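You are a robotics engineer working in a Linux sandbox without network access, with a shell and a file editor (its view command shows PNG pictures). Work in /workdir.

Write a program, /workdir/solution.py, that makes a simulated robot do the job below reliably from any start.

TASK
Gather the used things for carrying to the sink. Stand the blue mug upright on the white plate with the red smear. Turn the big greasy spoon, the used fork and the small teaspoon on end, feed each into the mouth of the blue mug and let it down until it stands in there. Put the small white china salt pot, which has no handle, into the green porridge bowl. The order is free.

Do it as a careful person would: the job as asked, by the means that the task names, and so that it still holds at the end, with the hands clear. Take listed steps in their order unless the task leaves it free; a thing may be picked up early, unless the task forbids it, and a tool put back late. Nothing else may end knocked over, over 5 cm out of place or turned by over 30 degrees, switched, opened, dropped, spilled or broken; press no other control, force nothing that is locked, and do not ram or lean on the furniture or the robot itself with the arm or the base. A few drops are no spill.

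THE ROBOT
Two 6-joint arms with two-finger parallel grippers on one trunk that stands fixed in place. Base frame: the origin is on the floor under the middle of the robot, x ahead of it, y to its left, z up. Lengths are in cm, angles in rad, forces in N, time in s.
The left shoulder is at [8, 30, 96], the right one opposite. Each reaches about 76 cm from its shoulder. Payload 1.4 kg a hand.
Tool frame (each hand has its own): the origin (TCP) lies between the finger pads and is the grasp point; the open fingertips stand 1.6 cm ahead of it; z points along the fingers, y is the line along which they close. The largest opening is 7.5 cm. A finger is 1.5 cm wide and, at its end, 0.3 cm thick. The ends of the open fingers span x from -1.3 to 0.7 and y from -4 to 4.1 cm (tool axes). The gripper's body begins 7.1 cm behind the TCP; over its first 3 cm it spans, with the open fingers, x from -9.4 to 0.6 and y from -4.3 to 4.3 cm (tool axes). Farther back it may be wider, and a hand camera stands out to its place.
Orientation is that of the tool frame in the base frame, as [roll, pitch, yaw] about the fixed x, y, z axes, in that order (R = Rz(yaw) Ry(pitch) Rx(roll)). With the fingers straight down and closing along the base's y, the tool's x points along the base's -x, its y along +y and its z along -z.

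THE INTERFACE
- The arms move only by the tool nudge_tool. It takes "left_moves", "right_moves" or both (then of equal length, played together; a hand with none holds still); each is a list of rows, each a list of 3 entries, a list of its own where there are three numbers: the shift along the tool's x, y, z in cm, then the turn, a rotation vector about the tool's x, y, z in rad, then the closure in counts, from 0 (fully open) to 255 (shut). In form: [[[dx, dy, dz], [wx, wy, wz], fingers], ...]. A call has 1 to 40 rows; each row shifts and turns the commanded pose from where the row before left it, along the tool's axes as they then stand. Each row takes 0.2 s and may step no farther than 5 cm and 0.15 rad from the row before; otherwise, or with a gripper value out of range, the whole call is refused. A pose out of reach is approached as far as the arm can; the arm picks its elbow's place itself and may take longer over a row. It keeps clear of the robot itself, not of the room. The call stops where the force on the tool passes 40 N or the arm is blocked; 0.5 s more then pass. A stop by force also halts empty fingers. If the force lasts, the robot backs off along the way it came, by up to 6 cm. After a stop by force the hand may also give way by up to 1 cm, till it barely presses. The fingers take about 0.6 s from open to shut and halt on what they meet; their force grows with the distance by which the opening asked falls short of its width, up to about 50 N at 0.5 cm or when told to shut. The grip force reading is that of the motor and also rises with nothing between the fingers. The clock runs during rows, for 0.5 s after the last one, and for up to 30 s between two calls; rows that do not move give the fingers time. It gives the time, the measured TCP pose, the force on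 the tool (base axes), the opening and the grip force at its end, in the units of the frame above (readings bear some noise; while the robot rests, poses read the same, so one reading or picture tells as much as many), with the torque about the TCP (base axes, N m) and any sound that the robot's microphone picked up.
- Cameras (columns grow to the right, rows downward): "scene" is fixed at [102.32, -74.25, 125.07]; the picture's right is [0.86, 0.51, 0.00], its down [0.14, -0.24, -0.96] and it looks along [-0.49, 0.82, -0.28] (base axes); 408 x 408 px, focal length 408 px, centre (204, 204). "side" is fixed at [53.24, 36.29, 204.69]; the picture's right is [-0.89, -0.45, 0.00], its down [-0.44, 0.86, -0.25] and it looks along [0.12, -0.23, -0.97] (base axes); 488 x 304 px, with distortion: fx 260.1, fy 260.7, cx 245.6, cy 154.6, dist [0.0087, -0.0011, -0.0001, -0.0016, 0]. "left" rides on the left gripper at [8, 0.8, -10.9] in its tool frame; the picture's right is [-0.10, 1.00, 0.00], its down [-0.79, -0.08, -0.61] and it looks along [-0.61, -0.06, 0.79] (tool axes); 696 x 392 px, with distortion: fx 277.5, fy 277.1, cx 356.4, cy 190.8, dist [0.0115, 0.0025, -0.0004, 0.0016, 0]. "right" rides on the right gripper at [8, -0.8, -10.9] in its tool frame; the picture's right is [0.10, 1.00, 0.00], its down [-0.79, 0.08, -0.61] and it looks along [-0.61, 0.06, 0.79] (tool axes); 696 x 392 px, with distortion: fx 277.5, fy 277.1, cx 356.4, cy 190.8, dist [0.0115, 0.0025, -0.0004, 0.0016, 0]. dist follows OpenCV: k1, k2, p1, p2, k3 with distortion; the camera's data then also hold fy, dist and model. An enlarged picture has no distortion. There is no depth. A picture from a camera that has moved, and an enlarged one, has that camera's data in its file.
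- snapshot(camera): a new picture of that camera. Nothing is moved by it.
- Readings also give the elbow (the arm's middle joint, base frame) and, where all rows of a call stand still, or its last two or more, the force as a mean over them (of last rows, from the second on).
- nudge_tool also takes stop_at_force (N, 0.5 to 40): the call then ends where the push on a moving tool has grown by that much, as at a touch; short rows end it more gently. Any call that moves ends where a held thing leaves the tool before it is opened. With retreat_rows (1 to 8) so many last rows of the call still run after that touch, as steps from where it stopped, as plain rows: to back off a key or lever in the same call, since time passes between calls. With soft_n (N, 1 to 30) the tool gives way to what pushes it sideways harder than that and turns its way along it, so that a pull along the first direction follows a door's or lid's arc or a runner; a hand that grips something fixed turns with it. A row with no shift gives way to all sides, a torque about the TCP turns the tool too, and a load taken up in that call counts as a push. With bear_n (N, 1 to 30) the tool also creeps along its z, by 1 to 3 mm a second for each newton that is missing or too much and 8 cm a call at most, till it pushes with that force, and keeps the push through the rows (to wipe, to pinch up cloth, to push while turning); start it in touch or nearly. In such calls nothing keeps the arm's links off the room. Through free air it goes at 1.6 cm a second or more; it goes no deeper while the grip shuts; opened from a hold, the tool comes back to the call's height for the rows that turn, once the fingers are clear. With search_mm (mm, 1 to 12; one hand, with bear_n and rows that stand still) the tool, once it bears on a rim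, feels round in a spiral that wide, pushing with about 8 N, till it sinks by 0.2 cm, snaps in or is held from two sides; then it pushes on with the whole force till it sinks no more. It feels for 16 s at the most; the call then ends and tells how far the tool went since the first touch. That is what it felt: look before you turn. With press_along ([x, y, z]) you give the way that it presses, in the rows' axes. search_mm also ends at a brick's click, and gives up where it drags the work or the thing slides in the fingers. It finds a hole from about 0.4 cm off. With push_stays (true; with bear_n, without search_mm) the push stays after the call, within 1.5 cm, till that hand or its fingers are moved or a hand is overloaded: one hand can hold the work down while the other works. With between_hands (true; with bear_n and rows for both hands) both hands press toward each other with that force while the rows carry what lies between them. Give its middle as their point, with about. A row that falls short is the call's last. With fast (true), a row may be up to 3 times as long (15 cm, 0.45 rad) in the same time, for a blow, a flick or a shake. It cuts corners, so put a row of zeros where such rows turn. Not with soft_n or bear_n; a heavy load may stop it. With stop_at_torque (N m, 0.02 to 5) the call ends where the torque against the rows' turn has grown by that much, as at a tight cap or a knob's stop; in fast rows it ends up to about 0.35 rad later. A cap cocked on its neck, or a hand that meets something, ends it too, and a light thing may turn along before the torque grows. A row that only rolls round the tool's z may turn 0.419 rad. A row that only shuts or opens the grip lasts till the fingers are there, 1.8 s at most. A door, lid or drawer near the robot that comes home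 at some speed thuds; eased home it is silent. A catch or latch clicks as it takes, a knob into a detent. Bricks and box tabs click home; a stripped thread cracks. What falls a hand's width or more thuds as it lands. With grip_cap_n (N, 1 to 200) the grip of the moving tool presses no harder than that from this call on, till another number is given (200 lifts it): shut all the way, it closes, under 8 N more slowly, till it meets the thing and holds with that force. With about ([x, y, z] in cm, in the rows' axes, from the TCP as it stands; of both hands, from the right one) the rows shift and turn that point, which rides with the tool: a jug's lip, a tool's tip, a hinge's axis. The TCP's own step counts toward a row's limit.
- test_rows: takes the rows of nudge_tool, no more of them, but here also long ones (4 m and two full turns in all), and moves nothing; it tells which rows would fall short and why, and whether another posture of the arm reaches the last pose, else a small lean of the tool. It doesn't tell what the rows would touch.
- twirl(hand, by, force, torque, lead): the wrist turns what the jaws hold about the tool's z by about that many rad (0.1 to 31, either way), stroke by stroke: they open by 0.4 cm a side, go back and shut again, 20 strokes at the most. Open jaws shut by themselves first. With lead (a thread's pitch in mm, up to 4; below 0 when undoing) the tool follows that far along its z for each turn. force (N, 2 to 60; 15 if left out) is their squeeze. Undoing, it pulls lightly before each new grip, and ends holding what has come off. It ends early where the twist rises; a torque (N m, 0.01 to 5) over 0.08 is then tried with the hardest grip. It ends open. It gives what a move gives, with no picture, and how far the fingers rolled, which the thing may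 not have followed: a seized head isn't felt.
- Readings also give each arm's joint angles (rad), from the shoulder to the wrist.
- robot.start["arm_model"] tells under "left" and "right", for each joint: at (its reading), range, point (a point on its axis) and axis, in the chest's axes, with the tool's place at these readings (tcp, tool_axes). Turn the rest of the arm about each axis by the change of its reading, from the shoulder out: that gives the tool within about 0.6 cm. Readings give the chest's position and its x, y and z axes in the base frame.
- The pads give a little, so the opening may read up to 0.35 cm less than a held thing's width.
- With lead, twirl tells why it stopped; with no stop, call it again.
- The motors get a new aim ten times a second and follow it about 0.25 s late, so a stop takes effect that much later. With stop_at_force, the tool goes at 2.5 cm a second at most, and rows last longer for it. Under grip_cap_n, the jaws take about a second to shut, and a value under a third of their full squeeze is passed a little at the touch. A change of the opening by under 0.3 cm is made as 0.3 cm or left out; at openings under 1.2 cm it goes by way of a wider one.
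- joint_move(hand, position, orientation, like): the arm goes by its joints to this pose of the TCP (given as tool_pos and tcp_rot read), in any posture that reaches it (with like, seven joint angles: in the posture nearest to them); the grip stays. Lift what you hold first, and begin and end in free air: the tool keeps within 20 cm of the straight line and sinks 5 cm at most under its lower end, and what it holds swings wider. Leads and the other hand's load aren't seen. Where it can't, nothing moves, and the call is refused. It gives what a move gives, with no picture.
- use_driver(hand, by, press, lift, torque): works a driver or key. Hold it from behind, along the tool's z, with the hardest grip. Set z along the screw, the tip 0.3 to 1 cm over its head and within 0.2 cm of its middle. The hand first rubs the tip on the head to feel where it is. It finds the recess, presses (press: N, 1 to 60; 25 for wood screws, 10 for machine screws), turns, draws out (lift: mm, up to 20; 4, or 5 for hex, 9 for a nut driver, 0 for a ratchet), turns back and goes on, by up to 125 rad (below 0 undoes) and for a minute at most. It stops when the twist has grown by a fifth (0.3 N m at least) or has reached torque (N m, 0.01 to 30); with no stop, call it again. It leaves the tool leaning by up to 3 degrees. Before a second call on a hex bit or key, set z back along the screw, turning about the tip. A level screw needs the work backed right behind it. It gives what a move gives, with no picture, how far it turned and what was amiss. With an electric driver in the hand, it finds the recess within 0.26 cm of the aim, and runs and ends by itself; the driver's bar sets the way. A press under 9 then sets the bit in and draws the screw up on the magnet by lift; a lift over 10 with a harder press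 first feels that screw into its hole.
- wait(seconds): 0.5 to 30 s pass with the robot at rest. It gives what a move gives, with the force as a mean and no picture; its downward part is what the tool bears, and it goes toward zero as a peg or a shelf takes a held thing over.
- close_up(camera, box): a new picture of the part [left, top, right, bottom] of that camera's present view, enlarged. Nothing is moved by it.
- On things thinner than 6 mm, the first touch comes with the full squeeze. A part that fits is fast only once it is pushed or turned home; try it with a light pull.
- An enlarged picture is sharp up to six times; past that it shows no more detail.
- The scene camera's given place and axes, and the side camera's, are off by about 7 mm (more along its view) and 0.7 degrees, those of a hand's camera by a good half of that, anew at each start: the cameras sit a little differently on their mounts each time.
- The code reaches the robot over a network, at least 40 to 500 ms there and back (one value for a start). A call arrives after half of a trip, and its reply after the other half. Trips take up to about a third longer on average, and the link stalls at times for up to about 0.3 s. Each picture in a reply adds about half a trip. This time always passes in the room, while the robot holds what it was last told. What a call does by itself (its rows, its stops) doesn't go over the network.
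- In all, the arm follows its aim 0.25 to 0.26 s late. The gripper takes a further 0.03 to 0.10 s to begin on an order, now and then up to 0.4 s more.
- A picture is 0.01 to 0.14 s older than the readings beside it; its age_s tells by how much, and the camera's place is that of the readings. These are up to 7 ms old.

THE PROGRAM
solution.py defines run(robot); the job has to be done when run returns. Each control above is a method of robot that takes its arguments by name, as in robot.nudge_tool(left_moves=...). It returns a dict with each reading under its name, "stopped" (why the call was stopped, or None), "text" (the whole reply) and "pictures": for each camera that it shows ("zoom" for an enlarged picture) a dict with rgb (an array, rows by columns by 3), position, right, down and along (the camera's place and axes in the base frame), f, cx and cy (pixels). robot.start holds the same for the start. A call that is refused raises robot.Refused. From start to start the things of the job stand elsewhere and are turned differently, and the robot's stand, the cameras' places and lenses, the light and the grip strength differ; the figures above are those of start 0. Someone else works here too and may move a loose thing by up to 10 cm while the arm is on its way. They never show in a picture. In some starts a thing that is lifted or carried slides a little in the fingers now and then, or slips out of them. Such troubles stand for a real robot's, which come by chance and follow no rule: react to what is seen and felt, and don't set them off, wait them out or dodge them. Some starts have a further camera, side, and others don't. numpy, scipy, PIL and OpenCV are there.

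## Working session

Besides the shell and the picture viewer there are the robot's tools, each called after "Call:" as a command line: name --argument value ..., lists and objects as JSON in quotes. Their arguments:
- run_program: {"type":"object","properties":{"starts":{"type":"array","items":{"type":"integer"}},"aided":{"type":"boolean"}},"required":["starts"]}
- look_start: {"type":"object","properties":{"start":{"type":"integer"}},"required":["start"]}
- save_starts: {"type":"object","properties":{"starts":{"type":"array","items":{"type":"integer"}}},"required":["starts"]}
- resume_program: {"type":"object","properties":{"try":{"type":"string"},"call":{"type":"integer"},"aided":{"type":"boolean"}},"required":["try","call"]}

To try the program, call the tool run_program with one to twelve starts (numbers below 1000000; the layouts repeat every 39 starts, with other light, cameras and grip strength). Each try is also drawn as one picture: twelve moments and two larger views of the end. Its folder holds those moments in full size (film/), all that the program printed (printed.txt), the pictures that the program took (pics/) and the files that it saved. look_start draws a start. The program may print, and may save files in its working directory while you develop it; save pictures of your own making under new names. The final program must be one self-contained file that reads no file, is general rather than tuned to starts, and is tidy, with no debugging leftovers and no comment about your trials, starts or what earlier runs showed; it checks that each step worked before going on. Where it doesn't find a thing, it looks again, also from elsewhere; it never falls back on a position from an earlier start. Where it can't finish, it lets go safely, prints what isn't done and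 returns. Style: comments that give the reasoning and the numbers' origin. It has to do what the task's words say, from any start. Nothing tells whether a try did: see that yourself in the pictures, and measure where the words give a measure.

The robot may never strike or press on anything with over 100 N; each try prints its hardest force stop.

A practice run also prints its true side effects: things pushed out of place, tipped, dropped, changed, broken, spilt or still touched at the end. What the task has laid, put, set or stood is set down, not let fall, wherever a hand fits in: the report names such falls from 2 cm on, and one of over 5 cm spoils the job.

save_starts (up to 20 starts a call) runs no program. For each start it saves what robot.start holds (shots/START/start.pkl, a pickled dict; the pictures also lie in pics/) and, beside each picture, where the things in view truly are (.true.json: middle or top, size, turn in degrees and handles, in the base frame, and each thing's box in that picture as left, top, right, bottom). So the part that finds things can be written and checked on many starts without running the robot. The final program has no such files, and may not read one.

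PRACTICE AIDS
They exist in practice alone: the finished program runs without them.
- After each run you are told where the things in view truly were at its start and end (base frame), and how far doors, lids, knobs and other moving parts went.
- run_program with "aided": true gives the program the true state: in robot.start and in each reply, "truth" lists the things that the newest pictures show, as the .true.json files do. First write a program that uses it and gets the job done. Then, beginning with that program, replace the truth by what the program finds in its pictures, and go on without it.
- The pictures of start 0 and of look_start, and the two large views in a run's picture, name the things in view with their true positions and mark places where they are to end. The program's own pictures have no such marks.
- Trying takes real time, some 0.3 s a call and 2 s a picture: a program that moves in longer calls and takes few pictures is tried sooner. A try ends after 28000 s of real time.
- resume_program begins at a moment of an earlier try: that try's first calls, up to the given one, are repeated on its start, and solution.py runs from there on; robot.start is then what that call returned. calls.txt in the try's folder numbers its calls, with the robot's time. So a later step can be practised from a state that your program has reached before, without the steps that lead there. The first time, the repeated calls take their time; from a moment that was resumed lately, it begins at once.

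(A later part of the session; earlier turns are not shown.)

```bash
cd /workdir && cat parts/30_view.py parts/40_things.py
```

```text
# --------------------------------------------------------------------------------------------
# Pictures, and fitting outlines to them
# --------------------------------------------------------------------------------------------

def blur(image, sigma):
    return cv2.GaussianBlur(image, (0, 0), sigma)


def sample(image, uv):
    """Image values at any points; zero outside."""
    flat = np.asarray(uv, np.float32).reshape(-1, 2)
    table = np.pad(flat, ((0, -len(flat) % 256), (0, 0))).reshape(-1, 256, 2)
    values = cv2.remap(image, table, None, cv2.INTER_LINEAR).reshape((-1,) + image.shape[2:])
    return values[:len(flat)].reshape(uv.shape[:-1] + image.shape[2:])


def slopes(image):
    return cv2.Sobel(image, -1, 1, 0, scale=0.125), cv2.Sobel(image, -1, 0, 1, scale=0.125)


def edge_field(image):
    """Sharp edges as strength (0 to 1) times cos and sin of twice their direction.

    Steel mirrors whatever is around it, so only its outline is dependable. The stone's
    speckles and its glare are soft: their slope survives a blur, and is taken off. What is
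    left of them points every way and so averages to nothing along an outline.
    """
    image = 16 * np.sqrt(image.astype(np.float32))  # Evens out contrast in light and shade.
    gx, gy = slopes(blur(image, 0.6))
    field = np.dstack([(gy * gy - gx * gx).mean(2), -2 * (gx * gy).mean(2)])
    fine = np.sqrt(norm(field)) + 1e-3
    gx, gy = slopes(blur(image, 2.0))
    sharp = np.maximum(fine - 1.2 * np.sqrt((gx * gx + gy * gy).mean(2)), 0)
    grain = 1.5 + 2 * np.percentile(sharp[::3, ::3], 70)
    return field * (sharp ** 2 / (sharp ** 2 + grain ** 2) / fine ** 2)[..., None]


def tint(rgb, name):
    """Whether colours are of a kind. The limits are wide, as each camera has its own cast."""
    r, g, b = np.moveaxis(rgb.astype(np.float32), -1, 0)
    top, low = np.maximum(np.maximum(r, g), b), np.minimum(np.minimum(r, g), b)
    if name == "blue":
        return (b > 1.8 * r + 10) & (b > 1.25 * g)
    if name == "green":
        return (g > 1.45 * r + 6) & (g > 1.08 * b)
    if name == "yellow":
        return (np.minimum(r, g) > 1.5 * b + 15) & (g > 0.75 * r)
    if name == "red":
        return (r > 1.08 * g) & (r > 1.05 * b) & (g > 50)
    if name == "vivid":
        return (top > 80) & (top > 1.6 * low)
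    return (top > 85) & (top < 1.55 * low)  # White china, in light or shade.


class View:
    """A picture, undistorted, with the part of it that the robot does not hide."""

    def __init__(self, source, picture):
        self.source, self.given, self.rgb = source, picture_pose(picture), picture["rgb"]
        self.focal = np.array([picture["f"], picture.get("fy", picture["f"])])
        self.centre = np.array([picture["cx"], picture["cy"]]) - 0.5
        self.free = np.ones(self.rgb.shape[:2], np.uint8)
        if "dist" in picture:
            lens = np.r_[np.c_[np.diag(self.focal), self.centre], [[0, 0, 1]]]
            self.rgb, self.free = (cv2.undistort(image, lens, np.array(picture["dist"], float))
                                   for image in (self.rgb, self.free))
        self.free = cv2.erode(self.free, np.ones((7, 7)), borderValue=0)
        self.fields = {}
        self.locate()

    def locate(self):
        self.pose = self.source.camera_pose(self.given)

    def project(self, points):
        local = (points - self.pose.p) @ self.pose.R
        uv = local[..., :2] / np.maximum(local[..., 2:], 0.5) * self.focal + self.centre
        return np.where(local[..., 2:] > 0.5, uv, -1e4)

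    def rays(self, uv):
        flat = (uv - self.centre) / self.focal
        return vec(flat[..., 0], flat[..., 1], 1)

    def on_level(self, uv, z):
        rays = self.rays(uv) @ self.pose.R.T
        return self.pose.p + rays * (z - self.pose.p[2]) / np.minimum(rays[..., 2:], -1e-3)

    def scale(self, point):
        """Pixels to the centimetre at a point."""
        return self.focal[0] / np.maximum((point - self.pose.p) @ self.pose.R[:, 2], 0.5)

    def sees(self, points):
        return sample(self.free, self.project(points)) > 0

    def hide_hull(self, points, pad=4):
        uv = np.clip(self.project(points), -1e4, 1e4)
        if uv.min() > -1e4:
            hull = cv2.convexHull(uv.round().astype(np.int32))
            cv2.fillConvexPoly(self.free, hull, 0)
            cv2.polylines(self.free, [hull], True, 0, 2 * pad)
        self.fields = {}

    def hide_balls(self, balls):
        for uv, size in zip(self.project(balls[:, :3]), self.scale(balls[:, :3]) * balls[:, 3]):
            if np.abs(uv).max() < 3000 and size < 400:
                cv2.circle(self.free, uv.round().astype(int).tolist(), int(1.15 * size), 0, -1)
        self.fields = {}

    def field(self, level):
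        """The edge field, widened about twofold at each level for a wider capture."""
        if level not in self.fields:
            if level == 0:
                self.fields[0] = edge_field(self.rgb) * self.free[..., None]
            else:
                self.fields[level] = blur(self.field(0), 0.7 * 2 ** level) * 1.7 ** level
        return self.fields[level]

    def support(self, outline, poses, reach=0.0):
        """How well each piece of an outline lies on an edge, for each of the poses."""
        ends = self.project(poses(outline.reshape(-1, 3))).astype(np.float32)
        first, second = ends[..., 0::2, :], ends[..., 1::2, :]
        dx, dy = np.moveaxis(second - first, -1, 0)
        pixels = reach * self.scale(poses.p.reshape(-1, 3)[0])
        field = sample(self.field(int(np.clip(np.log2(pixels + 1e-3), 0, 4))), (first + second) / 2)
        return (field[..., 0] * (dx * dx - dy * dy) + field[..., 1] * 2 * dx * dy) / (
            dx * dx + dy * dy + 1e-6)


def fit_outline(shape, pose, views, spread, axes=np.eye(3), finest=0.05):
    """Moves a shape till its outline lies on the views' edges. Gives the pose and its score.

    `spread` says how far to search: three shifts along and three turns about `axes`. Each
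    round tries a cloud of poses on edges that are widened to match, then halves the cloud.
    """
    spread = np.asarray(spread, float)
    lever = np.r_[1, 1, 1, [shape.size] * 3]
    count = min(60 * 2 ** np.count_nonzero(spread), 900)
    reach = (spread * lever).max()
    while True:
        moves = RANDOM.uniform(-1, 1, (count, 6)) * np.minimum(spread, reach / lever)
        moves[0] = 0
        poses = Pose(pose.p + moves[:, :3] @ axes.T,
                     Rotation.from_rotvec(moves[:, 3:] @ axes.T).as_matrix() @ pose.R)
        scores = score_outline(shape, poses, views, reach / 4)
        pose = poses[scores.argmax()]
        reach *= 0.55
        if reach < finest:
            return pose, scores.max()


def score_outline(shape, poses, views, reach=0.0):
    """Mean support over all that the views show of a shape near the first of the poses.

    Views with more detail count for more, and too little in sight counts against it.
    """
    total, weight = np.zeros(len(poses.p)), 0.0
    for view in views:
        outline = shape.outline(poses[0].inv()(view.pose.p[None])[0])
        seen = view.sees(poses[0](outline.mean(1)))
        if seen.mean() > 0.2:
            trust = min(view.scale(poses.p[0]) / 10, 1.5) ** 2 / len(seen)
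            total += trust * view.support(outline[seen], poses, reach).sum(-1)
            weight += trust * seen.sum()
    return total / max(weight, 0.4)


# --------------------------------------------------------------------------------------------
# Calibration on the stone's speckles
# --------------------------------------------------------------------------------------------

MAP_SCALE = 4  # Cells to the centimetre; a speckle is about 1 cm wide.
MAP_CORNER = np.array([-5.0, -110.0])  # The map holds all that the arms can reach.
MAP = np.dstack([np.mgrid[0:100 * MAP_SCALE, 0:220 * MAP_SCALE].transpose(1, 2, 0) / MAP_SCALE
                 + MAP_CORNER, np.full((100 * MAP_SCALE, 220 * MAP_SCALE), COUNTER)])


def map_cell(points):
    """Column and row in the map."""
    return (points[..., 1::-1] - MAP_CORNER[::-1]) * MAP_SCALE


class Sheet:
    """Views from one place, laid flat on the worktop's plane and reduced to speckle contrast."""

    def __init__(self, views):
        self.view, self.pose = views[0], views[0].pose
        grey, self.valid = np.zeros(MAP.shape[:2], np.float32), np.zeros(MAP.shape[:2], bool)
        away = norm(MAP - self.pose.p)
        for view in views:
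            uv = view.project(MAP)
            # Speckles need about 2.5 px/cm along the direction in which they are foreshortened.
            good = (sample(view.free, uv) > 0) & (
                view.scale(MAP) * (self.pose.p[2] - COUNTER) > 2.5 * away)
            flat = sample(blur(np.sqrt(view.rgb.mean(2, dtype=np.float32)), 1.0), uv)
            grey[good], self.valid = flat[good], self.valid | good
        inside = self.valid.astype(np.float32)
        band = blur(grey, 0.8) / (blur(inside, 0.8) + 1e-3) - blur(grey, 4) / (blur(inside, 4) + 1e-3)
        band *= inside
        self.contrast = band / np.sqrt(blur(band * band, 6) + 0.02)


def match_sheets(a, b, reach):
    """Spots of the stone that both sheets show, as rays of their cameras; None if too few."""
    half, reach = 9, int(reach * MAP_SCALE)  # Patches of 4.5 cm hold a dozen speckles.
    both = cv2.erode((a.valid & b.valid).astype(np.uint8), np.ones((2 * half + 1,) * 2))
    edge = half + reach
    cells = np.argwhere(both[edge:-edge:7, edge:-edge:7]) * 7 + edge
    found = []
    for i, j in cells[RANDOM.permutation(len(cells))[:350]]:
        fit = cv2.matchTemplate(b.contrast[i - edge:i + edge + 1, j - edge:j + edge + 1],
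                                a.contrast[i - half:i + half + 1, j - half:j + half + 1],
                                cv2.TM_CCOEFF_NORMED)
        k, m = np.unravel_index(fit.argmax(), fit.shape)
        if fit[k, m] > 0.6 and 0 < min(k, m) and max(k, m) < 2 * reach:
            around = np.array([fit[k - 1:k + 2, m], fit[k, m - 1:m + 2]])
            curve = around @ [-1, 2, -1]
            if curve.min() > 0.03:  # A straight edge fits anywhere along itself.
                peak = [k - reach, m - reach] + (around[:, 2] - around[:, 0]) / (2 * curve)
                found.append([MAP[i, j, :2], MAP[i, j, :2] + peak / MAP_SCALE])
    if len(found) < 20:
        return None
    found = np.array(found)
    agree = cv2.findHomography(found[:, 0], found[:, 1], cv2.RANSAC, 0.25)[1]
    if agree is None or agree.sum() < max(20, 0.25 * len(found)):
        return None
    found = standing(found[agree[:, 0] > 0][:40]).p
    return [(sheet.view, sheet.pose.inv()(found[:, side])) for side, sheet in enumerate((a, b))]


def calibrate(groups):
    """Fits the errors of arms and cameras so that all views agree about the stone.

    Each group holds the views from one place. The first round has to catch errors of several
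    degrees; the later ones match more exactly, on sheets that are by then nearly aligned.
    Gives the matched spots, which are sure to be bare worktop.
    """
    sources = list({group[0].source.name: group[0].source for group in groups}.values())
    sizes = np.concatenate([source.ERROR_SIZE for source in sources])
    cuts = np.cumsum([len(source.ERROR_SIZE) for source in sources])[:-1]

    def spots(errors):
        for source, error in zip(sources, np.split(errors * sizes, cuts)):
            source.error = error
        for group in groups:
            group[0].locate()
        sides = []
        for side in zip(*matches):
            eyes = np.concatenate([np.broadcast_to(v.pose.p, rays.shape) for v, rays in side])
            ways = np.concatenate([rays @ v.pose.R.T for v, rays in side])
            sides.append(eyes + ways * (COUNTER - eyes[:, 2:]) / ways[:, 2:])
        return sides

    def misfit(errors):
        # The model is good to some 0.15 cm, and spots of one pair of views err together,
        # hence the larger unit. The root softens wrong matches.
        first, second = spots(errors)
        off = (first - second)[:, :2] / 0.5
        return np.r_[(off / (1 + norm(off)[:, None] ** 2) ** 0.25).ravel(), errors]

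    errors = np.concatenate([source.error for source in sources]) / sizes
    for reach in (6.0, 3.0, 1.0):
        sheets = [Sheet(group) for group in groups]
        coarse = np.array([sheet.valid[::8, ::8].ravel() for sheet in sheets], np.float32)
        overlap = coarse @ coarse.T - np.diag(coarse.sum(1))
        pairs = {(max(i, j), min(i, j)) for i, row in enumerate(overlap)
                 for j in np.argsort(-row)[:5] if row[j] > 40}
        matches = [match_sheets(sheets[i], sheets[j], reach) for i, j in sorted(pairs)]
        matches = [match for match in matches if match]
        if len(matches) < 3:
            raise Setback("the cameras cannot be matched on the worktop")
        errors = least_squares(misfit, errors, max_nfev=12).x
        stone = spots(errors)
        for group in groups:
            for view in group:
                view.locate()
    return stone[0][norm(stone[0] - stone[1]) < 0.3]


# --------------------------------------------------------------------------------------------
# The things, and finding them
# --------------------------------------------------------------------------------------------

class Vessel:
    """A round piece of china. Its origin is under its middle; a handle points along x."""

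    def __init__(self, name, profile, wall, floor, colour, handle=False):
        self.name, self.profile, self.colour = name, np.array(profile, float), colour
        self.wall, self.floor = wall, floor
        self.radius, self.size = self.profile[:, 0].max(), self.profile.max()
        self.lip, self.height = self.profile[-1]
        self.hull = np.vstack([circle(r, z, 16) for r, z in profile])
        self.bar = np.zeros((0, 3))
        if handle:
            self.bar = subdivide([[4.5, 0, 8.1], [5.9, 0, 7.7], [7.0, 0, 6.2], [7.2, 0, 4.8],
                                  [6.8, 0, 3.2], [5.7, 0, 2.0], [4.5, 0, 1.6]], 1.0)
        rings = np.vstack([circle(r - 0.8, max(z, 0.8), 12)[1:] for r, z in profile[::2]]
                          + [circle(self.lip - 0.8, self.height - 0.8, 12)[1:], self.bar])
        self.balls = np.c_[rings, np.full(len(rings), 0.8)]

    def outline(self, eye):
        """Rim and silhouette as seen from a point."""
        towards = rot(2, bearing(eye)).T
        rim = circle(self.lip, self.height - 0.1)
        if self.colour == "white" and self.wall:  # White on white: only the far lip shows.
            rim = rim[7:30]
        lines = [rim]
        if self.wall:
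            inner = circle(self.lip - self.wall, self.height - 0.05)
            lines += [inner[:9], inner[28:]]
            r, z = subdivide(self.profile, 0.7).T
            grazing = (r - np.gradient(r, z) * (z - eye[2])) / max(norm(eye[:2]), 0.1)
            angle = np.arccos(np.where(np.abs(grazing) < 1, grazing, np.nan))
            lines += [vec(r * np.cos(angle), side * r * np.sin(angle), z) for side in (1, -1)]
        pieces = segments(*lines)
        return pieces[np.isfinite(pieces).all((1, 2))] @ towards

    def colour_marks(self):
        """Rings of points, the way they face (outward, upward), a colour, and if it is wanted."""
        around = (circle(self.radius + 1.5, 0, 8), (0.6, 0.8), self.colour, False)
        if not self.wall:
            return [(circle(0.85 * self.lip, self.height - 0.3, 8), (0, 1), "white", True),
                    (circle(1.8, self.floor, 4), (0, 1), "red", True), around]
        marks = [(circle(self.lip - self.wall - 0.1, self.height - 0.7, 8), (-0.95, 0.3), "white", True)]
        for z in (0.4 * self.height, 0.75 * self.height):
            low, r, high = np.interp([z - 0.5, z, z + 0.5], *self.profile.T[::-1])
            marks.append((circle(r, z, 8), (1, low - high), self.colour, True))
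        return marks + [around]


class Cutlery:
    """A spoon or fork lying on its back. Its origin is under its middle, its head along x."""

    THICKNESS = 0.24

    def __init__(self, name, profile, scale=1.0, tines=0.0):
        # The profile gives, from the handle's end on: distance, half the width, height.
        profile = np.array(profile) * scale
        self.name, self.length = name, profile[-1, 0]
        self.size = self.length / 2
        self.profile = profile - [self.size, 0, 0]
        edge = subdivide(self.profile, 0.6 * scale)
        self.edges = segments(edge, edge[::-1] * [1, -1, 1], np.array([edge[0] * [1, -1, 1], edge[0]]))
        if tines:
            tine = edge[edge[:, 0] > self.size - tines]
            self.edges = np.vstack([self.edges] + [segments(tine * [1, y, 1]) for y in (0.33, -0.33)])
        self.hull = np.vstack([edge, edge * [1, -1, 1]])
        spine = subdivide(self.profile * [1, 0, 1], 1.0)
        self.balls = np.c_[spine, np.maximum(np.interp(spine[:, 0], *self.profile.T[:2]) * 0.7, 0.4)]

    def point(self, x):
        return vec(x, 0, np.interp(x, self.profile[:, 0], self.profile[:, 2]))

    def outline(self, eye):
        """The near edge shows its lower side, the far edge its upper one."""
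        near = np.tanh(self.edges[..., 1:2] * eye[1])
        return self.edges - near * np.sign(eye[2]) * self.THICKNESS / 2 * UP


class Fingers:
    """The two edges of each open finger that its own camera sees against the room."""

    size = 4.0
    INNER = [[-1.05, 3.75, 1.6], [-2.2, 3.8, 0], [-3.5, 3.85, -1.7], [-5.0, 3.9, -3.0]]
    OUTER = [[0.45, 3.75, 1.6], [0.45, 4.05, 1.6], [0.7, 4.6, -0.3], [1.0, 5.7, -3.6]]

    def outline(self, eye):
        return segments(*[subdivide(line, 0.25) * [1, side, 1]
                          for line in (self.INNER, self.OUTER) for side in (1, -1)])


# Profiles give radius and height; `floor` is the height of the bottom inside.
MUG_PROFILE = [[3.3, 0], [3.75, 0.3], [3.88, 1.0], [3.88, 5.0], [3.88, 9.2], [3.85, 9.5]]
MUG = Vessel("blue mug", MUG_PROFILE, 0.38, 0.7, "blue", handle=True)
COFFEE = Vessel("yellow mug", MUG_PROFILE, 0.38, 0.7, "yellow", handle=True)
PLATE = Vessel("plate", [[6.0, 0], [9.92, 2.0]], 0, 0.9, "white")
BOWL = Vessel("green bowl", [[3.5, 0], [5.0, 1.2], [6.3, 2.8], [7.1, 4.6], [7.45, 6.8]], 0.35, 1.1, "green")
POT = Vessel("salt pot", [[2.0, 0], [2.7, 0.3], [3.05, 0.9], [3.4, 2.6], [3.57, 4.0], [3.3, 5.5],
                          [2.65, 7.4]], 0.3, 0.5, "white")
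SPOON_PROFILE = [[0, 0.25, 0.3], [0.3, 0.52, 0.27], [0.8, 0.62, 0.24], [2.2, 0.61, 0.2], [4.5, 0.56, 0.5],
                 [8.0, 0.42, 1.1], [11.5, 0.28, 1.65], [12.4, 0.33, 1.6], [12.9, 0.85, 1.45],
                 [13.6, 1.45, 1.35], [14.5, 1.83, 1.3], [15.6, 1.97, 1.3], [16.8, 1.8, 1.3],
                 [17.9, 1.3, 1.3], [18.6, 0.7, 1.3], [18.9, 0, 1.3]]
SPOON = Cutlery("big spoon", SPOON_PROFILE)
TEASPOON = Cutlery("teaspoon", SPOON_PROFILE, scale=14.0 / 18.9)
FORK = Cutlery("fork", [[0, 0.2, 0.3], [0.3, 0.48, 0.27], [0.8, 0.56, 0.24], [2.3, 0.55, 0.2],
                        [4.5, 0.5, 0.4], [8.0, 0.38, 0.9], [11.3, 0.25, 1.35], [12.0, 0.45, 1.25],
                        [13.0, 1.0, 0.95], [14.2, 1.25, 0.45], [15.3, 1.22, 0.2], [16.5, 1.18, 0.45],
                        [18.0, 1.1, 1.2], [19.5, 1.05, 2.1]], tines=5.0)
VESSELS, CUTLERY = (PLATE, MUG, BOWL, POT, COFFEE), (TEASPOON, FORK, SPOON)


def flat_spread(shift, turn=0.0):
    return [shift, shift, 0, 0, 0, turn]


def colour_score(thing, places, views):
    """The share of a vessel's marks that have the right colour, were it at each of the places."""
    marks = thing.colour_marks()
    right, weight = np.zeros((2, len(marks), len(places)))
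    for view in views:
        tints = {name: tint(view.rgb, name).astype(np.float32) for name in {m[2] for m in marks}}
        uv = view.project(places + UP * thing.height / 2)
        near = np.flatnonzero((np.abs(uv - view.centre) < 450).all(-1))
        for k, (ring, (out, up), name, wanted) in enumerate(marks):
            normals = out * ring[1:] * [1, 1, 0] / ring[0, 0] + up * UP
            points = places[near, None] + ring[1:]
            sight, uv = view.pose.p - points, view.project(points)
            facing = np.maximum((sight * normals).sum(-1) / norm(sight) - 0.1, 0) * sample(view.free, uv)
            has = sample(tints[name], uv)
            right[k, near] += (facing * (has if wanted else 1 - has)).sum(-1)
            weight[k, near] += facing.sum(-1)
    # Marks that are out of sight count as doubtful. One kind that is wrong spoils the whole.
    return np.exp(np.log((right + 0.15) / (weight + 0.5)).mean(0))


def handle_yaw(thing, pose, views):
    """The turn at which a mug's handle has its colour. Over the mug's own body it tells nothing."""
    yaws = np.radians(np.arange(0, 360, 4))
    bars = standing(pose.p, pose.p[2], yaws)(thing.bar)
    votes = np.zeros(len(yaws))
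    for view in views:
        body = np.zeros_like(view.free)
        corners = view.project(pose(thing.hull))
        if corners.min() > -1e4:
            cv2.fillConvexPoly(body, cv2.convexHull(corners.round().astype(np.int32)), 1)
            vote = (2 * tint(view.rgb, thing.colour) - 1.0) * view.free * (1 - body)
            votes += sample(vote.astype(np.float32), view.project(bars)).sum(-1)
    return yaws[ndimage.gaussian_filter1d(votes, 1.5, mode="wrap").argmax()]


def find_vessel(thing, views, places, level=COUNTER):
    """Colour names a few likely places; the outline picks among them. Gives pose and score."""
    places = standing(places, level).p
    colours = colour_score(thing, places, views)
    best = (None, 0.0)
    left = colours.copy()
    for _ in range(6):
        k = left.argmax()
        if left[k] < max(0.3, 0.7 * colours.max()):
            break
        left[norm(places - places[k]) < 3] = 0
        pose, score = fit_outline(thing, Pose(places[k]), views, flat_spread(2.0))
        score *= colour_score(thing, pose.p[None], views)[0] ** 0.5
        if score > best[1]:
            best = (pose, score)
    if best[0] is not None and len(thing.bar):
        best = (standing(best[0].p, level, handle_yaw(thing, best[0], views)), best[1])
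    return best


def ground_edges(views):
    """The views' edges, laid on the map at the height of a handle."""
    total, weight = np.zeros(MAP.shape[:2], np.complex64), np.zeros(MAP.shape[:2], np.float32)
    coarse = MAP[::4, ::4] + 0.8 * UP
    for view in views:
        # Steep, close views count most: the pieces are not flat, and their edges are fine.
        steepness = (view.pose.p[2] - COUNTER) / norm(coarse - view.pose.p)
        trust = view.sees(coarse) * steepness ** 3 * np.minimum(view.scale(coarse) / 9, 1) ** 2
        trust = cv2.resize(trust.astype(np.float32), MAP.shape[1::-1])
        field = view.field(0)
        rows, columns = np.nonzero(norm(field) > 0.15)
        strength = field[rows, columns, 0] + 1j * field[rows, columns, 1]
        way = np.exp(0.5j * np.angle(strength))
        spots = view.on_level(vec(columns, rows), COUNTER + 0.8)
        steps = view.on_level(vec(columns + way.real, rows + way.imag), COUNTER + 0.8) - spots
        cells = map_cell(spots).round().astype(int)
        inside = ((cells >= 0) & (cells < MAP.shape[1::-1])).all(1)
        drawn = np.zeros_like(total)
        np.add.at(drawn, (cells[inside, 1], cells[inside, 0]),
                  (np.abs(strength) * np.minimum(norm(steps), 0.3) * np.exp(2j * bearing(steps)))[inside])
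        total += trust * drawn
        weight += trust
    return total / np.maximum(weight, 0.3)


def cutlery_candidates(thing, edges, allowed, count=8):
    """The places and turns at which a piece's outline fits the map of edges best."""
    rows, columns = (np.flatnonzero(allowed.any(axis)) for axis in (1, 0))
    window = np.s_[max(rows[0] - 44, 0):rows[-1] + 44, max(columns[0] - 44, 0):columns[-1] + 44]
    shape = [fft.next_fast_len(n) for n in edges[window].shape]
    spectrum = fft.fft2(ndimage.gaussian_filter(edges[window], 1.0), shape)
    best, turn = np.zeros((2, *shape))
    for yaw in np.radians(np.arange(0, 180, 3)):
        pieces = thing.edges @ rot(2, yaw).T
        cells = (pieces.mean(1) * MAP_SCALE).round().astype(int)
        template = np.zeros(shape, np.complex64)
        np.add.at(template, (cells[:, 0], cells[:, 1]), np.exp(-2j * bearing(pieces[:, 1] - pieces[:, 0])))
        # Mirroring the template through its middle turns the piece end for end.
        for angle, kernel in ((yaw + np.pi, fft.fft2(template)), (yaw, fft.fft2(template.conj()).conj())):
            response = fft.ifft2(spectrum * kernel).real
            turn[response > best] = angle
            best = np.maximum(best, response)
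    places = MAP[window]
    best = best[:places.shape[0], :places.shape[1]] * allowed[window]
    found = []
    for _ in range(count):
        cell = np.unravel_index(best.argmax(), best.shape)
        found.append(standing(places[cell], COUNTER, turn[cell]))
        best[norm(places - places[cell]) < 2] = 0
    return found


def overlap(thing, pose, other, other_pose):
    """Whether a piece of cutlery and another thing would be in the same place."""
    spine = pose(thing.balls[:, :3])
    return np.mean(ball_distance(spine, carry_balls(other_pose, other.balls)) < 0.5) > 0.3


def find_cutlery(things, views, allowed):
    """Pose and score of each piece that is found. Each spot goes to the piece that fits best."""
    edges = ground_edges(views)
    fits = []
    for thing in things:
        for guess in cutlery_candidates(thing, edges, allowed):
            fits.append((thing, *fit_outline(thing, guess, views, flat_spread(0.7, 0.06))))
    found = {}
    for thing, pose, score in sorted(fits, key=lambda fit: -fit[2]):
        if thing not in found and not any(overlap(thing, pose, other, fit[0]) for other, fit in found.items()):
            found[thing] = (pose, score)
    return found
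```

```bash
cd /workdir && cat parts/50_plan.py parts/60_world.py dev/wrap.py dev/exp4.py dev/build.sh dev/common.py dev/sub.py; ls parts dev runs
```

```text
# --------------------------------------------------------------------------------------------
# Room to move
# --------------------------------------------------------------------------------------------

class Room:
    """What one arm has to keep clear of.

    That is the worktop up to `floor`, the known things, the robot, and everything outside
    the polygon `bounds`, where tall things may stand that have not been looked at.
    """

    def __init__(self, bounds, things, balls, floor=COUNTER):
        self.walls = ConvexHull(bounds).equations
        self.posts = [(pose.p, thing) for thing, pose in things.items()
                      if isinstance(thing, Vessel) and pose.tilt < 0.3]
        loose = [carry_balls(pose, thing.balls[-len(thing.bar):] if pose.tilt < 0.3
                             and isinstance(thing, Vessel) else thing.balls)
                 for thing, pose in things.items()
                 if not isinstance(thing, Vessel) or len(thing.bar) or pose.tilt >= 0.3]
        self.balls, self.floor = np.vstack(loose + [balls]), floor

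    def clearance(self, balls, tips=0):
        """The least room around some balls. The first `tips` of them may touch the worktop."""
        centres = balls[..., :3]
        room = centres[..., 2] - self.floor
        room[..., :tips] = np.inf
        room = np.minimum(room, -(centres[..., :2] @ self.walls[:, :2].T + self.walls[:, 2]).max(-1)
                          + balls[..., 3])
        for foot, thing in self.posts:
            beside = norm((centres - foot)[..., :2]) - thing.radius
            above = centres[..., 2] - foot[2] - thing.height
            room = np.minimum(room, np.where((beside > 0) & (above > 0), np.hypot(beside, above),
                                             np.maximum(beside, above)))
        return (np.minimum(room, ball_distance(centres, self.balls)) - balls[..., 3]).min(-1)


def find_path(start, goal, spread, room_at, margin=2.0):
    """A short polyline between two states along which `room_at` stays above the margin.

    States are scaled so that a unit is about a centimetre. Random states near the straight
    line make a graph, and only the links of its shortest route are ever tested. Close to an
    end that has less room than the margin, that end's room is enough.
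    """
    ends = np.array([start, goal])
    end_room = np.minimum(room_at(ends), margin) - 0.25

    def free(states):
        needed = end_room + 0.15 * norm(states[:, None] - ends)
        return room_at(states) >= np.minimum(needed.min(1), margin)

    if free(subdivide(ends, 1.0)).all():
        return ends
    for width in (0.4, 1.0, 2.0):
        share = np.clip(RANDOM.uniform(-0.3, 1.3, (700, 1)), 0, 1)
        nodes = start + share * (goal - start) + width * spread * RANDOM.normal(
            size=(700, len(start))) * RANDOM.uniform(0.2, 1, (700, 1))
        nodes = np.vstack([ends, nodes[free(nodes)][:70]])
        costs, tested = norm(nodes[:, None] - nodes) + 4, set()
        for _ in range(400):
            before = dijkstra(costs, indices=0, return_predecessors=True)[1]
            if before[1] < 0:
                break
            route = [1]
            while route[0] != 0:
                route.insert(0, before[route[0]])
            for i, j in zip(route, route[1:]):
                if (i, j) not in tested and not free(subdivide(nodes[[i, j]], 1.0)).all():
                    costs[i, j] = costs[j, i] = 0
                    break
                tested.add((i, j))
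            else:
                return nodes[route]
    raise Setback("there is no free way")


# --------------------------------------------------------------------------------------------
# The workplace: looking around, and getting about in it
# --------------------------------------------------------------------------------------------

# About how far the hand moves for a radian of each joint.
JOINT_LEVER = np.array([45.0, 45, 35, 24, 18, 12])
# Folded up over its base and turned outward, an arm is out of the way and out of the pictures.
PARKED = np.array([-0.6, -0.55, 1.75, 1.3, np.pi / 2, 0])
TALLEST = COUNTER + 9.5  # The mugs are the tallest things near the worktop's front.
SURE = 0.25  # Outline scores are above this for a thing that is there, and below for chance fits.


class Workplace:
    def __init__(self, robot):
        self.link = Link(robot)
        self.arms = [Arm(self.link, name) for name in ("left", "right")]
        self.cameras = [FixedCamera(name, picture) for name, picture in robot.start["pictures"].items()
                        if name in ("scene", "side")]
        self.poses = {}  # Where each thing was last seen, unless it is in a hand.
        self.clutter = np.zeros((0, 4))
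        self.stone = np.zeros((0, 3))
        places = vec(*grid(np.arange(0.0, 95), np.arange(-105.0, 105)), COUNTER)
        self.places = places[self.reach(places) < 82]

    def reach(self, points):
        return np.minimum(*[norm((points - arm.base)[..., :2]) for arm in self.arms])

    # ---- moving

    def room(self, arm, without=(), floor=COUNTER, near=50):
        """The room for an arm: `near` around the arms' bases, and as far as the things of the job."""
        other = self.arms[arm is self.arms[0]]
        bounds = [each.base + circle(near, 0, 16) for each in self.arms]
        bounds += [pose.p + circle(thing.size + 3, 0, 8) for thing, pose in self.poses.items()]
        bounds += [pose.p + circle(20, 0, 8) for thing, pose in self.poses.items() if thing is PLATE]
        # The trunk: a mast between the shoulders, and the bench that they stand on.
        trunk = [vec(-4, 0, np.arange(90, 150, 5), 6), vec(*grid([-2, 8], np.arange(-35, 36, 7)), 84, 8),
                 vec(*arm.base[:2], [92, 97], 6)]
        things = {thing: pose for thing, pose in self.poses.items() if thing not in without}
        balls = np.vstack(trunk + [other.balls(other.joints, other.gap), self.clutter])
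        return Room(np.vstack(bounds)[:, :2], things, balls, floor)

    @staticmethod
    def room_at(arm, room, q, gap=None, tips=0):
        """Clearance of an arm and its load at some joint angles."""
        balls = arm.balls(q, arm.gap if gap is None else gap)
        clearance = room.clearance(balls[..., :-3, :], tips)
        hand, upper_arm = balls[..., :-9, None, :], balls[..., None, -3:, :]
        apart = norm((hand - upper_arm)[..., :3]) - (hand + upper_arm)[..., 3]
        clearance = np.minimum(clearance, apart.min((-1, -2)))
        if arm.load:
            clearance = np.minimum(clearance, room.clearance(carry_balls(arm.fk(q) * arm.grasp, arm.load.balls)))
        return clearance

    def travel(self, arm, goal, room=None, speed=3.5):
        """Goes to some joint angles, around whatever is in the way."""
        room = room or self.room(arm)

        def room_at(states):
            q = states / JOINT_LEVER
            limit = np.minimum(q - JOINT_LOW, JOINT_HIGH - q).min(-1)
            return np.where(limit > -0.02, self.room_at(arm, room, q), -9)

        path = find_path(arm.joints * JOINT_LEVER, goal * JOINT_LEVER, np.full(6, 14.0), room_at)
        arm.follow(path[1:] / JOINT_LEVER, speed)

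    def park(self, arm, room=None):
        if np.abs(arm.joints - PARKED).max() > 0.05:
            self.travel(arm, PARKED, room)

    # ---- looking

    def take(self, source, box=None):
        """A new view, enlarged if a box is given, with the robot masked out of it."""
        if box is None:
            picture = self.link.call("snapshot", camera=source.name)["pictures"][source.name]
        else:
            picture = self.link.call("close_up", camera=source.name, box=box)["pictures"]["zoom"]
        view = View(source, picture)
        for arm in self.arms:
            if arm is not source:
                view.hide_balls(arm.balls(arm.joints, arm.gap))
                continue
            for side in (1, -1):
                finger = np.array([[0.6, 0, 1.9], [-1.3, 0, 1.9], [0.6, 0.5, 1.9], [1.3, 2.5, -4.0],
                                   [1.3, 2.5, -6.2], [-6, 0, -4], [-9, 0, -6], [-9, 2, -6]])
                view.hide_hull(arm.pose((finger + [0, arm.gap / 2, 0]) * [1, side, 1]), 8)
            view.hide_hull(arm.pose(vec(*grid([0.9, -9], [-4.8, 4.8], [-5.3, -8.5]))), 8)
        return view

    def zoom(self, camera, points, most=6.0):
        """An enlarged view of some points from a fixed camera; None if it cannot see them."""
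        camera.overview.locate()
        uv, size = camera.overview.project(points), np.array(camera.overview.rgb.shape[1::-1])
        inside = ((uv > 0) & (uv < size)).all(1)
        if inside.mean() < 0.3:
            return None
        low, high = np.maximum(uv[inside].min(0) - 3, 0), np.minimum(uv[inside].max(0) + 3, size)
        half = size * max(((high - low) / size).max(), 1 / most) / 2
        middle = np.clip((low + high) / 2, half, size - half)
        return self.take(camera, np.r_[middle - half, middle + half].round().astype(int).tolist())

    def tiles(self, camera, area, detail=9.0, most=6):
        """Enlarged views that cover an area of the worktop at about `detail` pixels to the cm."""
        view, views = camera.overview, []
        view.locate()
        size = np.array(view.rgb.shape[1::-1])
        area = area[view.sees(area)]
        uv, left = view.project(area), np.ones(len(area), bool)
        halves = size / 2 / np.clip(detail / view.scale(area), 1, 6)[:, None]
        middles = np.clip(uv, halves, size - halves)
        covers = (np.abs(uv - middles[:, None]) < 0.96 * halves[:, None]).all(-1)
        while len(views) < most and left.sum() > 0.04 * len(area):
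            k = (covers & left).sum(1).argmax()
            left &= ~covers[k]
            box = np.r_[middles[k] - halves[k], middles[k] + halves[k]]
            views.append(self.take(camera, box.round().astype(int).tolist()))
        return views

    def viewpoints(self, arm, room, area, steepest=0.65, farthest=45):
        """Random postures that are clear, and how well the hand's camera sees an area from each."""
        q = RANDOM.uniform([-1.3, -0.6, 0.5, -0.2, 0.7, -2.0], [1.3, 1.1, 2.4, 1.48, 2.45, 2.0], (30000, 6))
        tools = arm.fk(q)
        eyes = tools * arm.mount
        aim = tools.R @ [-0.3, 0, 0.95]  # The middle of the picture's free part.
        spot = eyes.p + aim * (eyes.p[:, 2:] - COUNTER) / np.maximum(-aim[:, 2:], 0.1)
        likely = (-aim[:, 2] > steepest - 0.1) & (tools.p[:, 2] > room.floor + 3) & (eyes.p[:, 2] < 135)
        likely[likely] = ball_distance(spot[likely], np.c_[area, np.zeros(len(area))]) < 8
        q = q[likely][:1500]
        q = q[self.room_at(arm, room, q) > 3]
        eyes = arm.fk(q) * arm.mount
        local = eyes.inv()(area)
        across, down = np.moveaxis(local[..., :2] / np.maximum(local[..., 2:], 1e-3), -1, 0)
        # The picture is free above the fingertips, and lower down to the sides of the hand.
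        free = (np.abs(across) < 1.1) & (down > -0.62) & (down < np.maximum(np.abs(across) - 0.5, -0.2))
        steep = (eyes.p[:, 2:] - COUNTER) / norm(local)
        return q, free * (norm(local) < farthest) * np.clip((steep - steepest) / 0.15 + 0.5, 0, 1)

    def sweep(self, arm, room, area, unseen, least, most):
        """Views of an area from one hand, each the one that shows most that is still unseen."""
        q, covers = self.viewpoints(arm, room, area)
        chosen, views = [], []
        while len(chosen) < min(most, len(q)):
            gains = covers @ (unseen + 0.05)
            # Unlike postures are what tells one joint's error from another's.
            for k in chosen:
                gains *= np.minimum(norm((q - q[k])[:, 3:]), 1.0)
            if len(chosen) >= least and (covers[gains.argmax()] * unseen).sum() < 0.025 * len(area):
                break
            chosen.append(gains.argmax())
            unseen *= 1 - 0.8 * covers[chosen[-1]]
        while chosen:
            k = min(chosen, key=lambda k: norm((q[k] - arm.joints) * JOINT_LEVER))
            chosen.remove(k)
            self.travel(arm, q[k], room)
            views.append(self.take(arm))
        return views

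    def fit_mount(self, arm, views):
        """Finds where the camera sits from the fingers, which stay put while the room blurs away."""
        mean = View(arm, {**self.link.robot.start["pictures"][arm.name]})
        mean.rgb, mean.pose = np.mean([view.rgb for view in views], 0), arm.given_mount
        fingers, score = fit_outline(Fingers(), Pose(), [mean], [0.9, 0.9, 0.9, 0, 0, 0], finest=0.02)
        if score > SURE:
            arm.mount = fingers.inv() * arm.given_mount

    def survey(self):
        """Lifts the hands, looks the worktop over and calibrates. Gives the views and their area."""
        for arm in self.arms:
            # The hands may begin beside the worktop and below it: first straight up.
            # They lean back on the way, as the wrist cannot point straight down up there.
            tool = arm.pose
            if tool.p[2] < TALLEST + 3:
                arm.glide(Pose(vec(*tool.p[:2], TALLEST + 4), tool.R @ rot(1, -0.3)), speed=3.5)
            self.park(arm, self.room(arm, floor=TALLEST))
        for camera in self.cameras:
            camera.overview = self.take(camera)
        overviews = [camera.overview for camera in self.cameras]
        # The plate lies amid the other things. Without it, all in reach is searched.
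        plate = find_vessel(PLATE, overviews, self.places)[0]
        area = self.places[(self.places[:, :2] % 3 == 0).all(1)]
        area = area[(self.reach(area) > 22) & (self.reach(area) < 76)]
        if plate is not None:
            area = area[norm(area - plate.p) < 50]
            area = area[(area - plate.p)[:, :2] @ plate.p[:2] > -25 * norm(plate.p[:2])]
        groups = [self.tiles(camera, area) for camera in self.cameras]
        unseen = (self.reach(area) < 62) * 1.0
        for arm in self.arms:
            room = self.room(arm, floor=TALLEST + 1.5, near=54)
            views = self.sweep(arm, room, area, unseen, 6, 10)
            self.park(arm, room)
            if views:
                self.fit_mount(arm, views)
            groups += [[view] for view in views]
        groups = [group for group in groups if group]
        self.stone = calibrate(groups)
        return sum(groups, []), area


# ======== development wrapper ========
import pickle, time, traceback
LOG = open('log.txt', 'w', buffering=1)
def log(*a):
    print(*[np.round(x, 2) if isinstance(x, (float, np.ndarray, np.floating)) else x for x in a], file=LOG)
class Recorder:
    def __init__(self, robot, drop=()):
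        self.robot, self.Refused, self.tape, self.truth = robot, robot.Refused, [], {}
        self.start = dict(robot.start); self.start['pictures'] = {k: v for k, v in robot.start['pictures'].items() if k not in drop}
        self.note(robot.start)
    def note(self, r):
        for t in r.get('truth') or []: self.truth[t['name']] = t
    def __getattr__(self, name):
        def call(**k):
            r = getattr(self.robot, name)(**k)
            self.tape.append((name, k, r)); self.note(r)
            odd = [l for l in r['text'].split('\n') if ':' not in l[:24] and 'joints allow' not in l and name == 'nudge_tool']
            if odd or r['stopped']: log('   !!', len(self.tape), r['stopped'], odd)
            return r
        return call
    def save(self):
        for _, _, r in self.tape:
            for p in r.get('pictures', {}).values(): p['rgb'] = cv2.imencode('.png', p['rgb'])[1]
        pickle.dump((self.start, self.tape), open('tape.pkl', 'wb'))
def run(robot):
    rec = Recorder(robot)
    try:
        t = time.time()
        w = Workplace(rec)
        views, area = w.survey()
        log(len(views), [v.source.name for v in views], time.time() - t, time.process_time())
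        for s in w.arms + w.cameras: log(s.name, s.error / s.ERROR_SIZE)
    except Exception:
        log(traceback.format_exc())
    rec.save()
#!/bin/bash
# build.sh [experiment file]: joins the parts; with an experiment, adds the recorder and it
cd /workdir
cat parts/*.py > dev/sol.py
if [ -n "$1" ]; then cat parts/*.py dev/wrap.py dev/$1 > solution.py; else cp dev/sol.py solution.py; fi
import json, glob, pickle, os, numpy as np
def starts(): return sorted(int(d) for d in os.listdir('/workdir/shots'))
def truth(s):
    T={}
    for f in glob.glob(f'/workdir/shots/{s}/pics/*.true.json'):
        for t in json.load(open(f))['things']:
            T.setdefault(t['name'],t)
    return T
def start(s): return pickle.load(open(f'/workdir/shots/{s}/start.pkl','rb'))
def sub(f,a,b):
    f='/workdir/parts/'+f; s=open(f).read(); assert s.count(a)==1,(f,a,s.count(a)); open(f,'w').write(s.replace(a,b))
dev:
build.sh
common.py
exp2.py
exp3.py
exp4.py
fit0.py
kin0.py
m0.png
m1.png
m2.png
m3.png
mock.py
mont.py
rect.py
reg0.py
sol.py
sub.py
t_start.py
wrap.py

parts:
10_geometry.py
20_arm.py
30_view.py
40_things.py
50_plan.py
60_world.py

runs:
003_start1
004_start1
004_start13
005_start1
005_start24
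006_start0
006_start22
006_start26
```

```bash
cd /workdir && dev/build.sh exp4.py && wc -l solution.py && cat dev/t_start.py dev/mock.py
```

```text
1189 solution.py
from sol import *
from common import *
import time
NAMES={MUG:'used mug',PLATE:'used side plate',BOWL:'porridge bowl',POT:'china salt pot',COFFEE:'mug of coffee',SPOON:'greasy spoon',FORK:'used fork',TEASPOON:'teaspoon'}
def true_pose(thing,T):
    t=T.get(NAMES[thing])
    if t is None: return None
    a=np.radians(t['yaw']); c=np.array(t['centre'])
    if thing in(MUG,COFFEE): c=c-1.9*np.array([np.cos(a),np.sin(a),0])
    return standing(c,t['foot_top_z'][0] if 'foot_top_z' in t else 90,a)
class Fake:
    class Refused(Exception): pass
    def __init__(s,S): s.start=S
if __name__=='__main__':
  for s in starts():
    S=start(s); T=truth(s); w=Workplace(Fake(S)); v=w.cameras[0].overview
    for a in w.arms: v.hide_balls(a.balls(a.joints,a.gap))
    o=[]; t=time.time()
    for th in VESSELS:
        p,sc=find_vessel(th,[v],w.places); tp=true_pose(th,T)
        o.append('%s %.2f %4.1f'%(th.name[:5],sc,norm(p.p-tp.p) if p is not None and tp is not None else -1))
    print(s,' | '.join(o),'%.1fs'%(time.time()-t))
from t_start import *
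import sol
class Mock:
    class Refused(Exception): pass
    def __init__(s,S):
        s.start=S; s.r={k:v for k,v in S.items() if k not in('pictures',)}; s.arms={h:Arm(Link(Fake(S)),h) for h in('left','right')}
        s.cmd={h:a.read_pose for h,a in s.arms.items()}; s.rows=0; s.calls=0; s.pics=0; s.short=0; s.trace=[]
    def nudge_tool(s,left_moves=None,right_moves=None,**k):
        s.calls+=1
        for h,rows in(('left',left_moves),('right',right_moves)):
            if not rows: continue
            assert 1<=len(rows)<=40
            for p,w,g in rows:
                assert norm(np.array(p))<=5 and norm(np.array(w))<=0.15 and 0<=g<=255,(p,w,g)
                s.cmd[h]=s.cmd[h]*Pose.of(np.r_[p,w]); s.rows+=1
                q,m=s.arms[h].read_ik(s.cmd[h]); s.short=min(s.short,m); s.trace.append((h,q,7.5*(1-g/255)))
            s.r=dict(s.r); s.r[h+'_tool_pos']=s.cmd[h].p.tolist(); s.r[h+'_tcp_rot']=Rotation.from_matrix(np.array(s.cmd[h].R)).as_euler('xyz').tolist(); s.r[h+'_finger_gap']=7.5*(1-g/255)
        return s.r
    def snapshot(s,camera):
        s.pics+=1; d=dict(s.start['pictures'][camera])
        if camera in s.arms:
            c=s.cmd[camera]*s.arms[camera].given_mount; d.update(position=c.p,right=c.R[:,0],down=c.R[:,1],along=c.R[:,2])
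        return {'pictures':{camera:d}}
    def close_up(s,camera,box):
        d=s.snapshot(camera)['pictures'][camera]; H,W=d['rgb'].shape[:2]; assert 0<=box[0]<box[2]<=W and 0<=box[1]<box[3]<=H,box
        k=W/(box[2]-box[0]); d['rgb']=cv2.resize(d['rgb'][box[1]:box[3],box[0]:box[2]],(W,H)); d.update(f=d['f']*k,cx=(d['cx']-box[0])*k,cy=(d['cy']-box[1])*k); d.pop('dist',0); d.pop('fy',0)
        return {'pictures':{'zoom':d}}
if __name__=='__main__':
    sol.calibrate=lambda g:None
    for s in [0,7,12,22,26,38,4]:
        m=Mock(start(s)); w=Workplace(m); t=time.time(); views,area=w.survey()
        print(s,''.join(v.source.name[:2]+' ' for v in views),len(area),'rows',m.rows,'calls',m.calls,'short %.2f'%m.short,'%.1fs'%(time.time()-t))
```

Call:
run_program --starts '[0,22,26]'

```text
start 0: the program ran to its end; ended at 84 s after 42 calls; force stops 0; side effects: none; picture: runs/007_start0/film.png
truly, at the start (base frame, cm): used mug middle [82.9, -24.7, 94.7], turned -112.0 degrees; used side plate middle [61.4, 12.7, 91.0], turned 90.0 degrees; greasy spoon middle [47.8, -11.0, 90.9], turned 73.0 degrees; mug dirty top [83.6, -23.0, 90.7], turned -112.0 degrees; teaspoon middle [60.7, -21.6, 90.7], turned 33.0 degrees; used fork middle [53.3, 34.3, 91.1], turned 110.0 degrees; china salt pot middle [55.0, 52.6, 93.7], turned 94.0 degrees; porridge bowl middle [79.5, 40.0, 93.4], turned -87.0 degrees; top drawer middle [67.5, -31.6, 77.4], slid to 0.0 (shut 0.0, open 42.0); dish brush middle [72.2, -45.0, 92.0], turned -86.0 degrees; second drawer middle [67.4, -31.6, 60.9], slid to 0.0 (shut 0.0, open 42.0); mug of coffee middle [79.0, 21.5, 94.7], turned -120.0 degrees; right crockery cupboard door middle [47.7, 16.5, 49.0], turned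 to 0.0 degrees (shut 0.0, open 90.0)
truly, at the end (base frame, cm): used mug middle [82.9, -24.7, 94.7], turned -112.0 degrees; used side plate middle [61.4, 12.7, 91.0], turned 90.0 degrees; greasy spoon middle [47.8, -11.0, 90.9], turned 73.0 degrees; mug dirty top [83.6, -23.0, 90.7], turned -112.0 degrees; teaspoon middle [60.7, -21.6, 90.7], turned 33.0 degrees; used fork middle [53.3, 34.3, 91.1], turned 110.0 degrees; china salt pot middle [55.0, 52.6, 93.7], turned 94.0 degrees; porridge bowl middle [79.5, 40.0, 93.4], turned -87.0 degrees
truly, parts that move: top drawer slides from 0 (shut) to 420 (open) mm: 0 at the start, 0 to 0 on the way, 0 at the end; second drawer slides from 0 (shut) to 420 (open) mm: 0 at the start, 0 to 0 on the way, 0 at the end; right crockery cupboard door turns from 0 (shut) to 90 (open) degrees: 0 at the start, 0 to 0 on the way, 0 at the end; kitchen scale tare button slides from 0 (shut) to 2 (open) mm: -0 at the start, -0 to -0 on the way, -0 at the end; dial turns from 0 (shut) to 355 (open) degrees: 0 at the start, 0 to 0 on the way, 0 at the end

start 22: the program ran to its end; ended at 77 s after 39 calls; force stops 0; side effects: none; picture: runs/007_start22/film.png
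truly, at the start (base frame, cm): used mug middle [34.1, -78.2, 94.7], turned 112.0 degrees; used side plate middle [43.8, -43.8, 91.0], turned -135.0 degrees; greasy spoon middle [34.4, -59.9, 90.9], turned 133.0 degrees; mug dirty top [34.8, -79.9, 90.7], turned 112.0 degrees; teaspoon middle [14.5, -57.6, 90.7], turned 53.0 degrees; used fork middle [53.7, -19.9, 91.1], turned 106.0 degrees; china salt pot middle [62.2, -4.3, 93.7], turned -130.0 degrees; porridge bowl middle [78.3, -34.9, 93.4], turned -165.0 degrees; top drawer middle [18.3, -77.1, 77.4], slid to 0.0 (shut 0.0, open 42.0); dish brush middle [12.2, -89.9, 92.0], turned -131.0 degrees
truly, at the end (base frame, cm): used mug middle [34.1, -78.2, 94.7], turned 112.0 degrees; used side plate middle [43.8, -43.8, 91.0], turned -135.0 degrees; greasy spoon middle [34.4, -59.9, 90.9], turned 133.0 degrees; mug dirty top [34.8, -79.9, 90.7], turned 112.0 degrees; teaspoon middle [14.5, -57.6, 90.7], turned 53.0 degrees; used fork middle [53.7, -19.9, 91.1], turned 106.0 degrees; china salt pot middle [62.2, -4.3, 93.7], turned -130.0 degrees; porridge bowl middle [78.3, -34.9, 93.4], turned -165.0 degrees
truly, parts that move: top drawer slides from 0 (shut) to 420 (open) mm: 0 at the start, 0 to 0 on the way, 0 at the end; kettle switch turns from 0 (shut) to 14 (open) degrees: 0 at the start, 0 to 0 on the way, 0 at the end; kettle lid turns from 0 (shut) to 82 (open) degrees: -0 at the start, -0 to -0 on the way, -0 at the end; dial turns from 0 (shut) to 355 (open) degrees: 0 at the start, 0 to 0 on the way, 0 at the end; blender speed dial turns from 0 (shut) to 120 (open) degrees: 0 at the start, 0 to 0 on the way, 0 at the end

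start 26: the program ran to its end; ended at 8 s after 5 calls; force stops 0; side effects: none; picture: runs/007_start26/film.png
truly, at the start (base frame, cm): used mug middle [65.7, -16.5, 94.7], turned -30.0 degrees; used side plate middle [48.2, 4.0, 91.0], turned -4.0 degrees; greasy spoon middle [49.2, -20.0, 90.9], turned -120.0 degrees; mug dirty top [64.1, -15.6, 90.7], turned -30.0 degrees; teaspoon middle [37.1, -26.4, 90.7], turned -66.0 degrees; used fork middle [50.1, 18.7, 91.1], turned -178.0 degrees; china salt pot middle [41.0, 29.5, 93.7], turned -103.0 degrees; porridge bowl middle [62.9, 36.9, 93.4], turned -16.0 degrees; top drawer middle [57.5, -36.6, 77.4], slid to 0.0 (shut 0.0, open 42.0); dish brush middle [62.2, -50.0, 92.0], turned -86.0 degrees; second drawer middle [57.4, -36.6, 60.9], slid to 0.0 (shut 0.0, open 42.0)
truly, at the end (base frame, cm): used mug middle [65.7, -16.5, 94.7], turned -30.0 degrees; used side plate middle [48.2, 4.0, 91.0], turned -4.0 degrees; greasy spoon middle [49.2, -20.0, 90.9], turned -120.0 degrees; mug dirty top [64.1, -15.6, 90.7], turned -30.0 degrees; teaspoon middle [37.1, -26.4, 90.7], turned -66.0 degrees; used fork middle [50.1, 18.7, 91.1], turned -178.0 degrees; china salt pot middle [41.0, 29.5, 93.7], turned -103.0 degrees; porridge bowl middle [62.9, 36.9, 93.4], turned -16.0 degrees
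truly, parts that move: top drawer slides from 0 (shut) to 420 (open) mm: 0 at the start, 0 to 0 on the way, 0 at the end; second drawer slides from 0 (shut) to 420 (open) mm: 0 at the start, 0 to 0 on the way, 0 at the end
```

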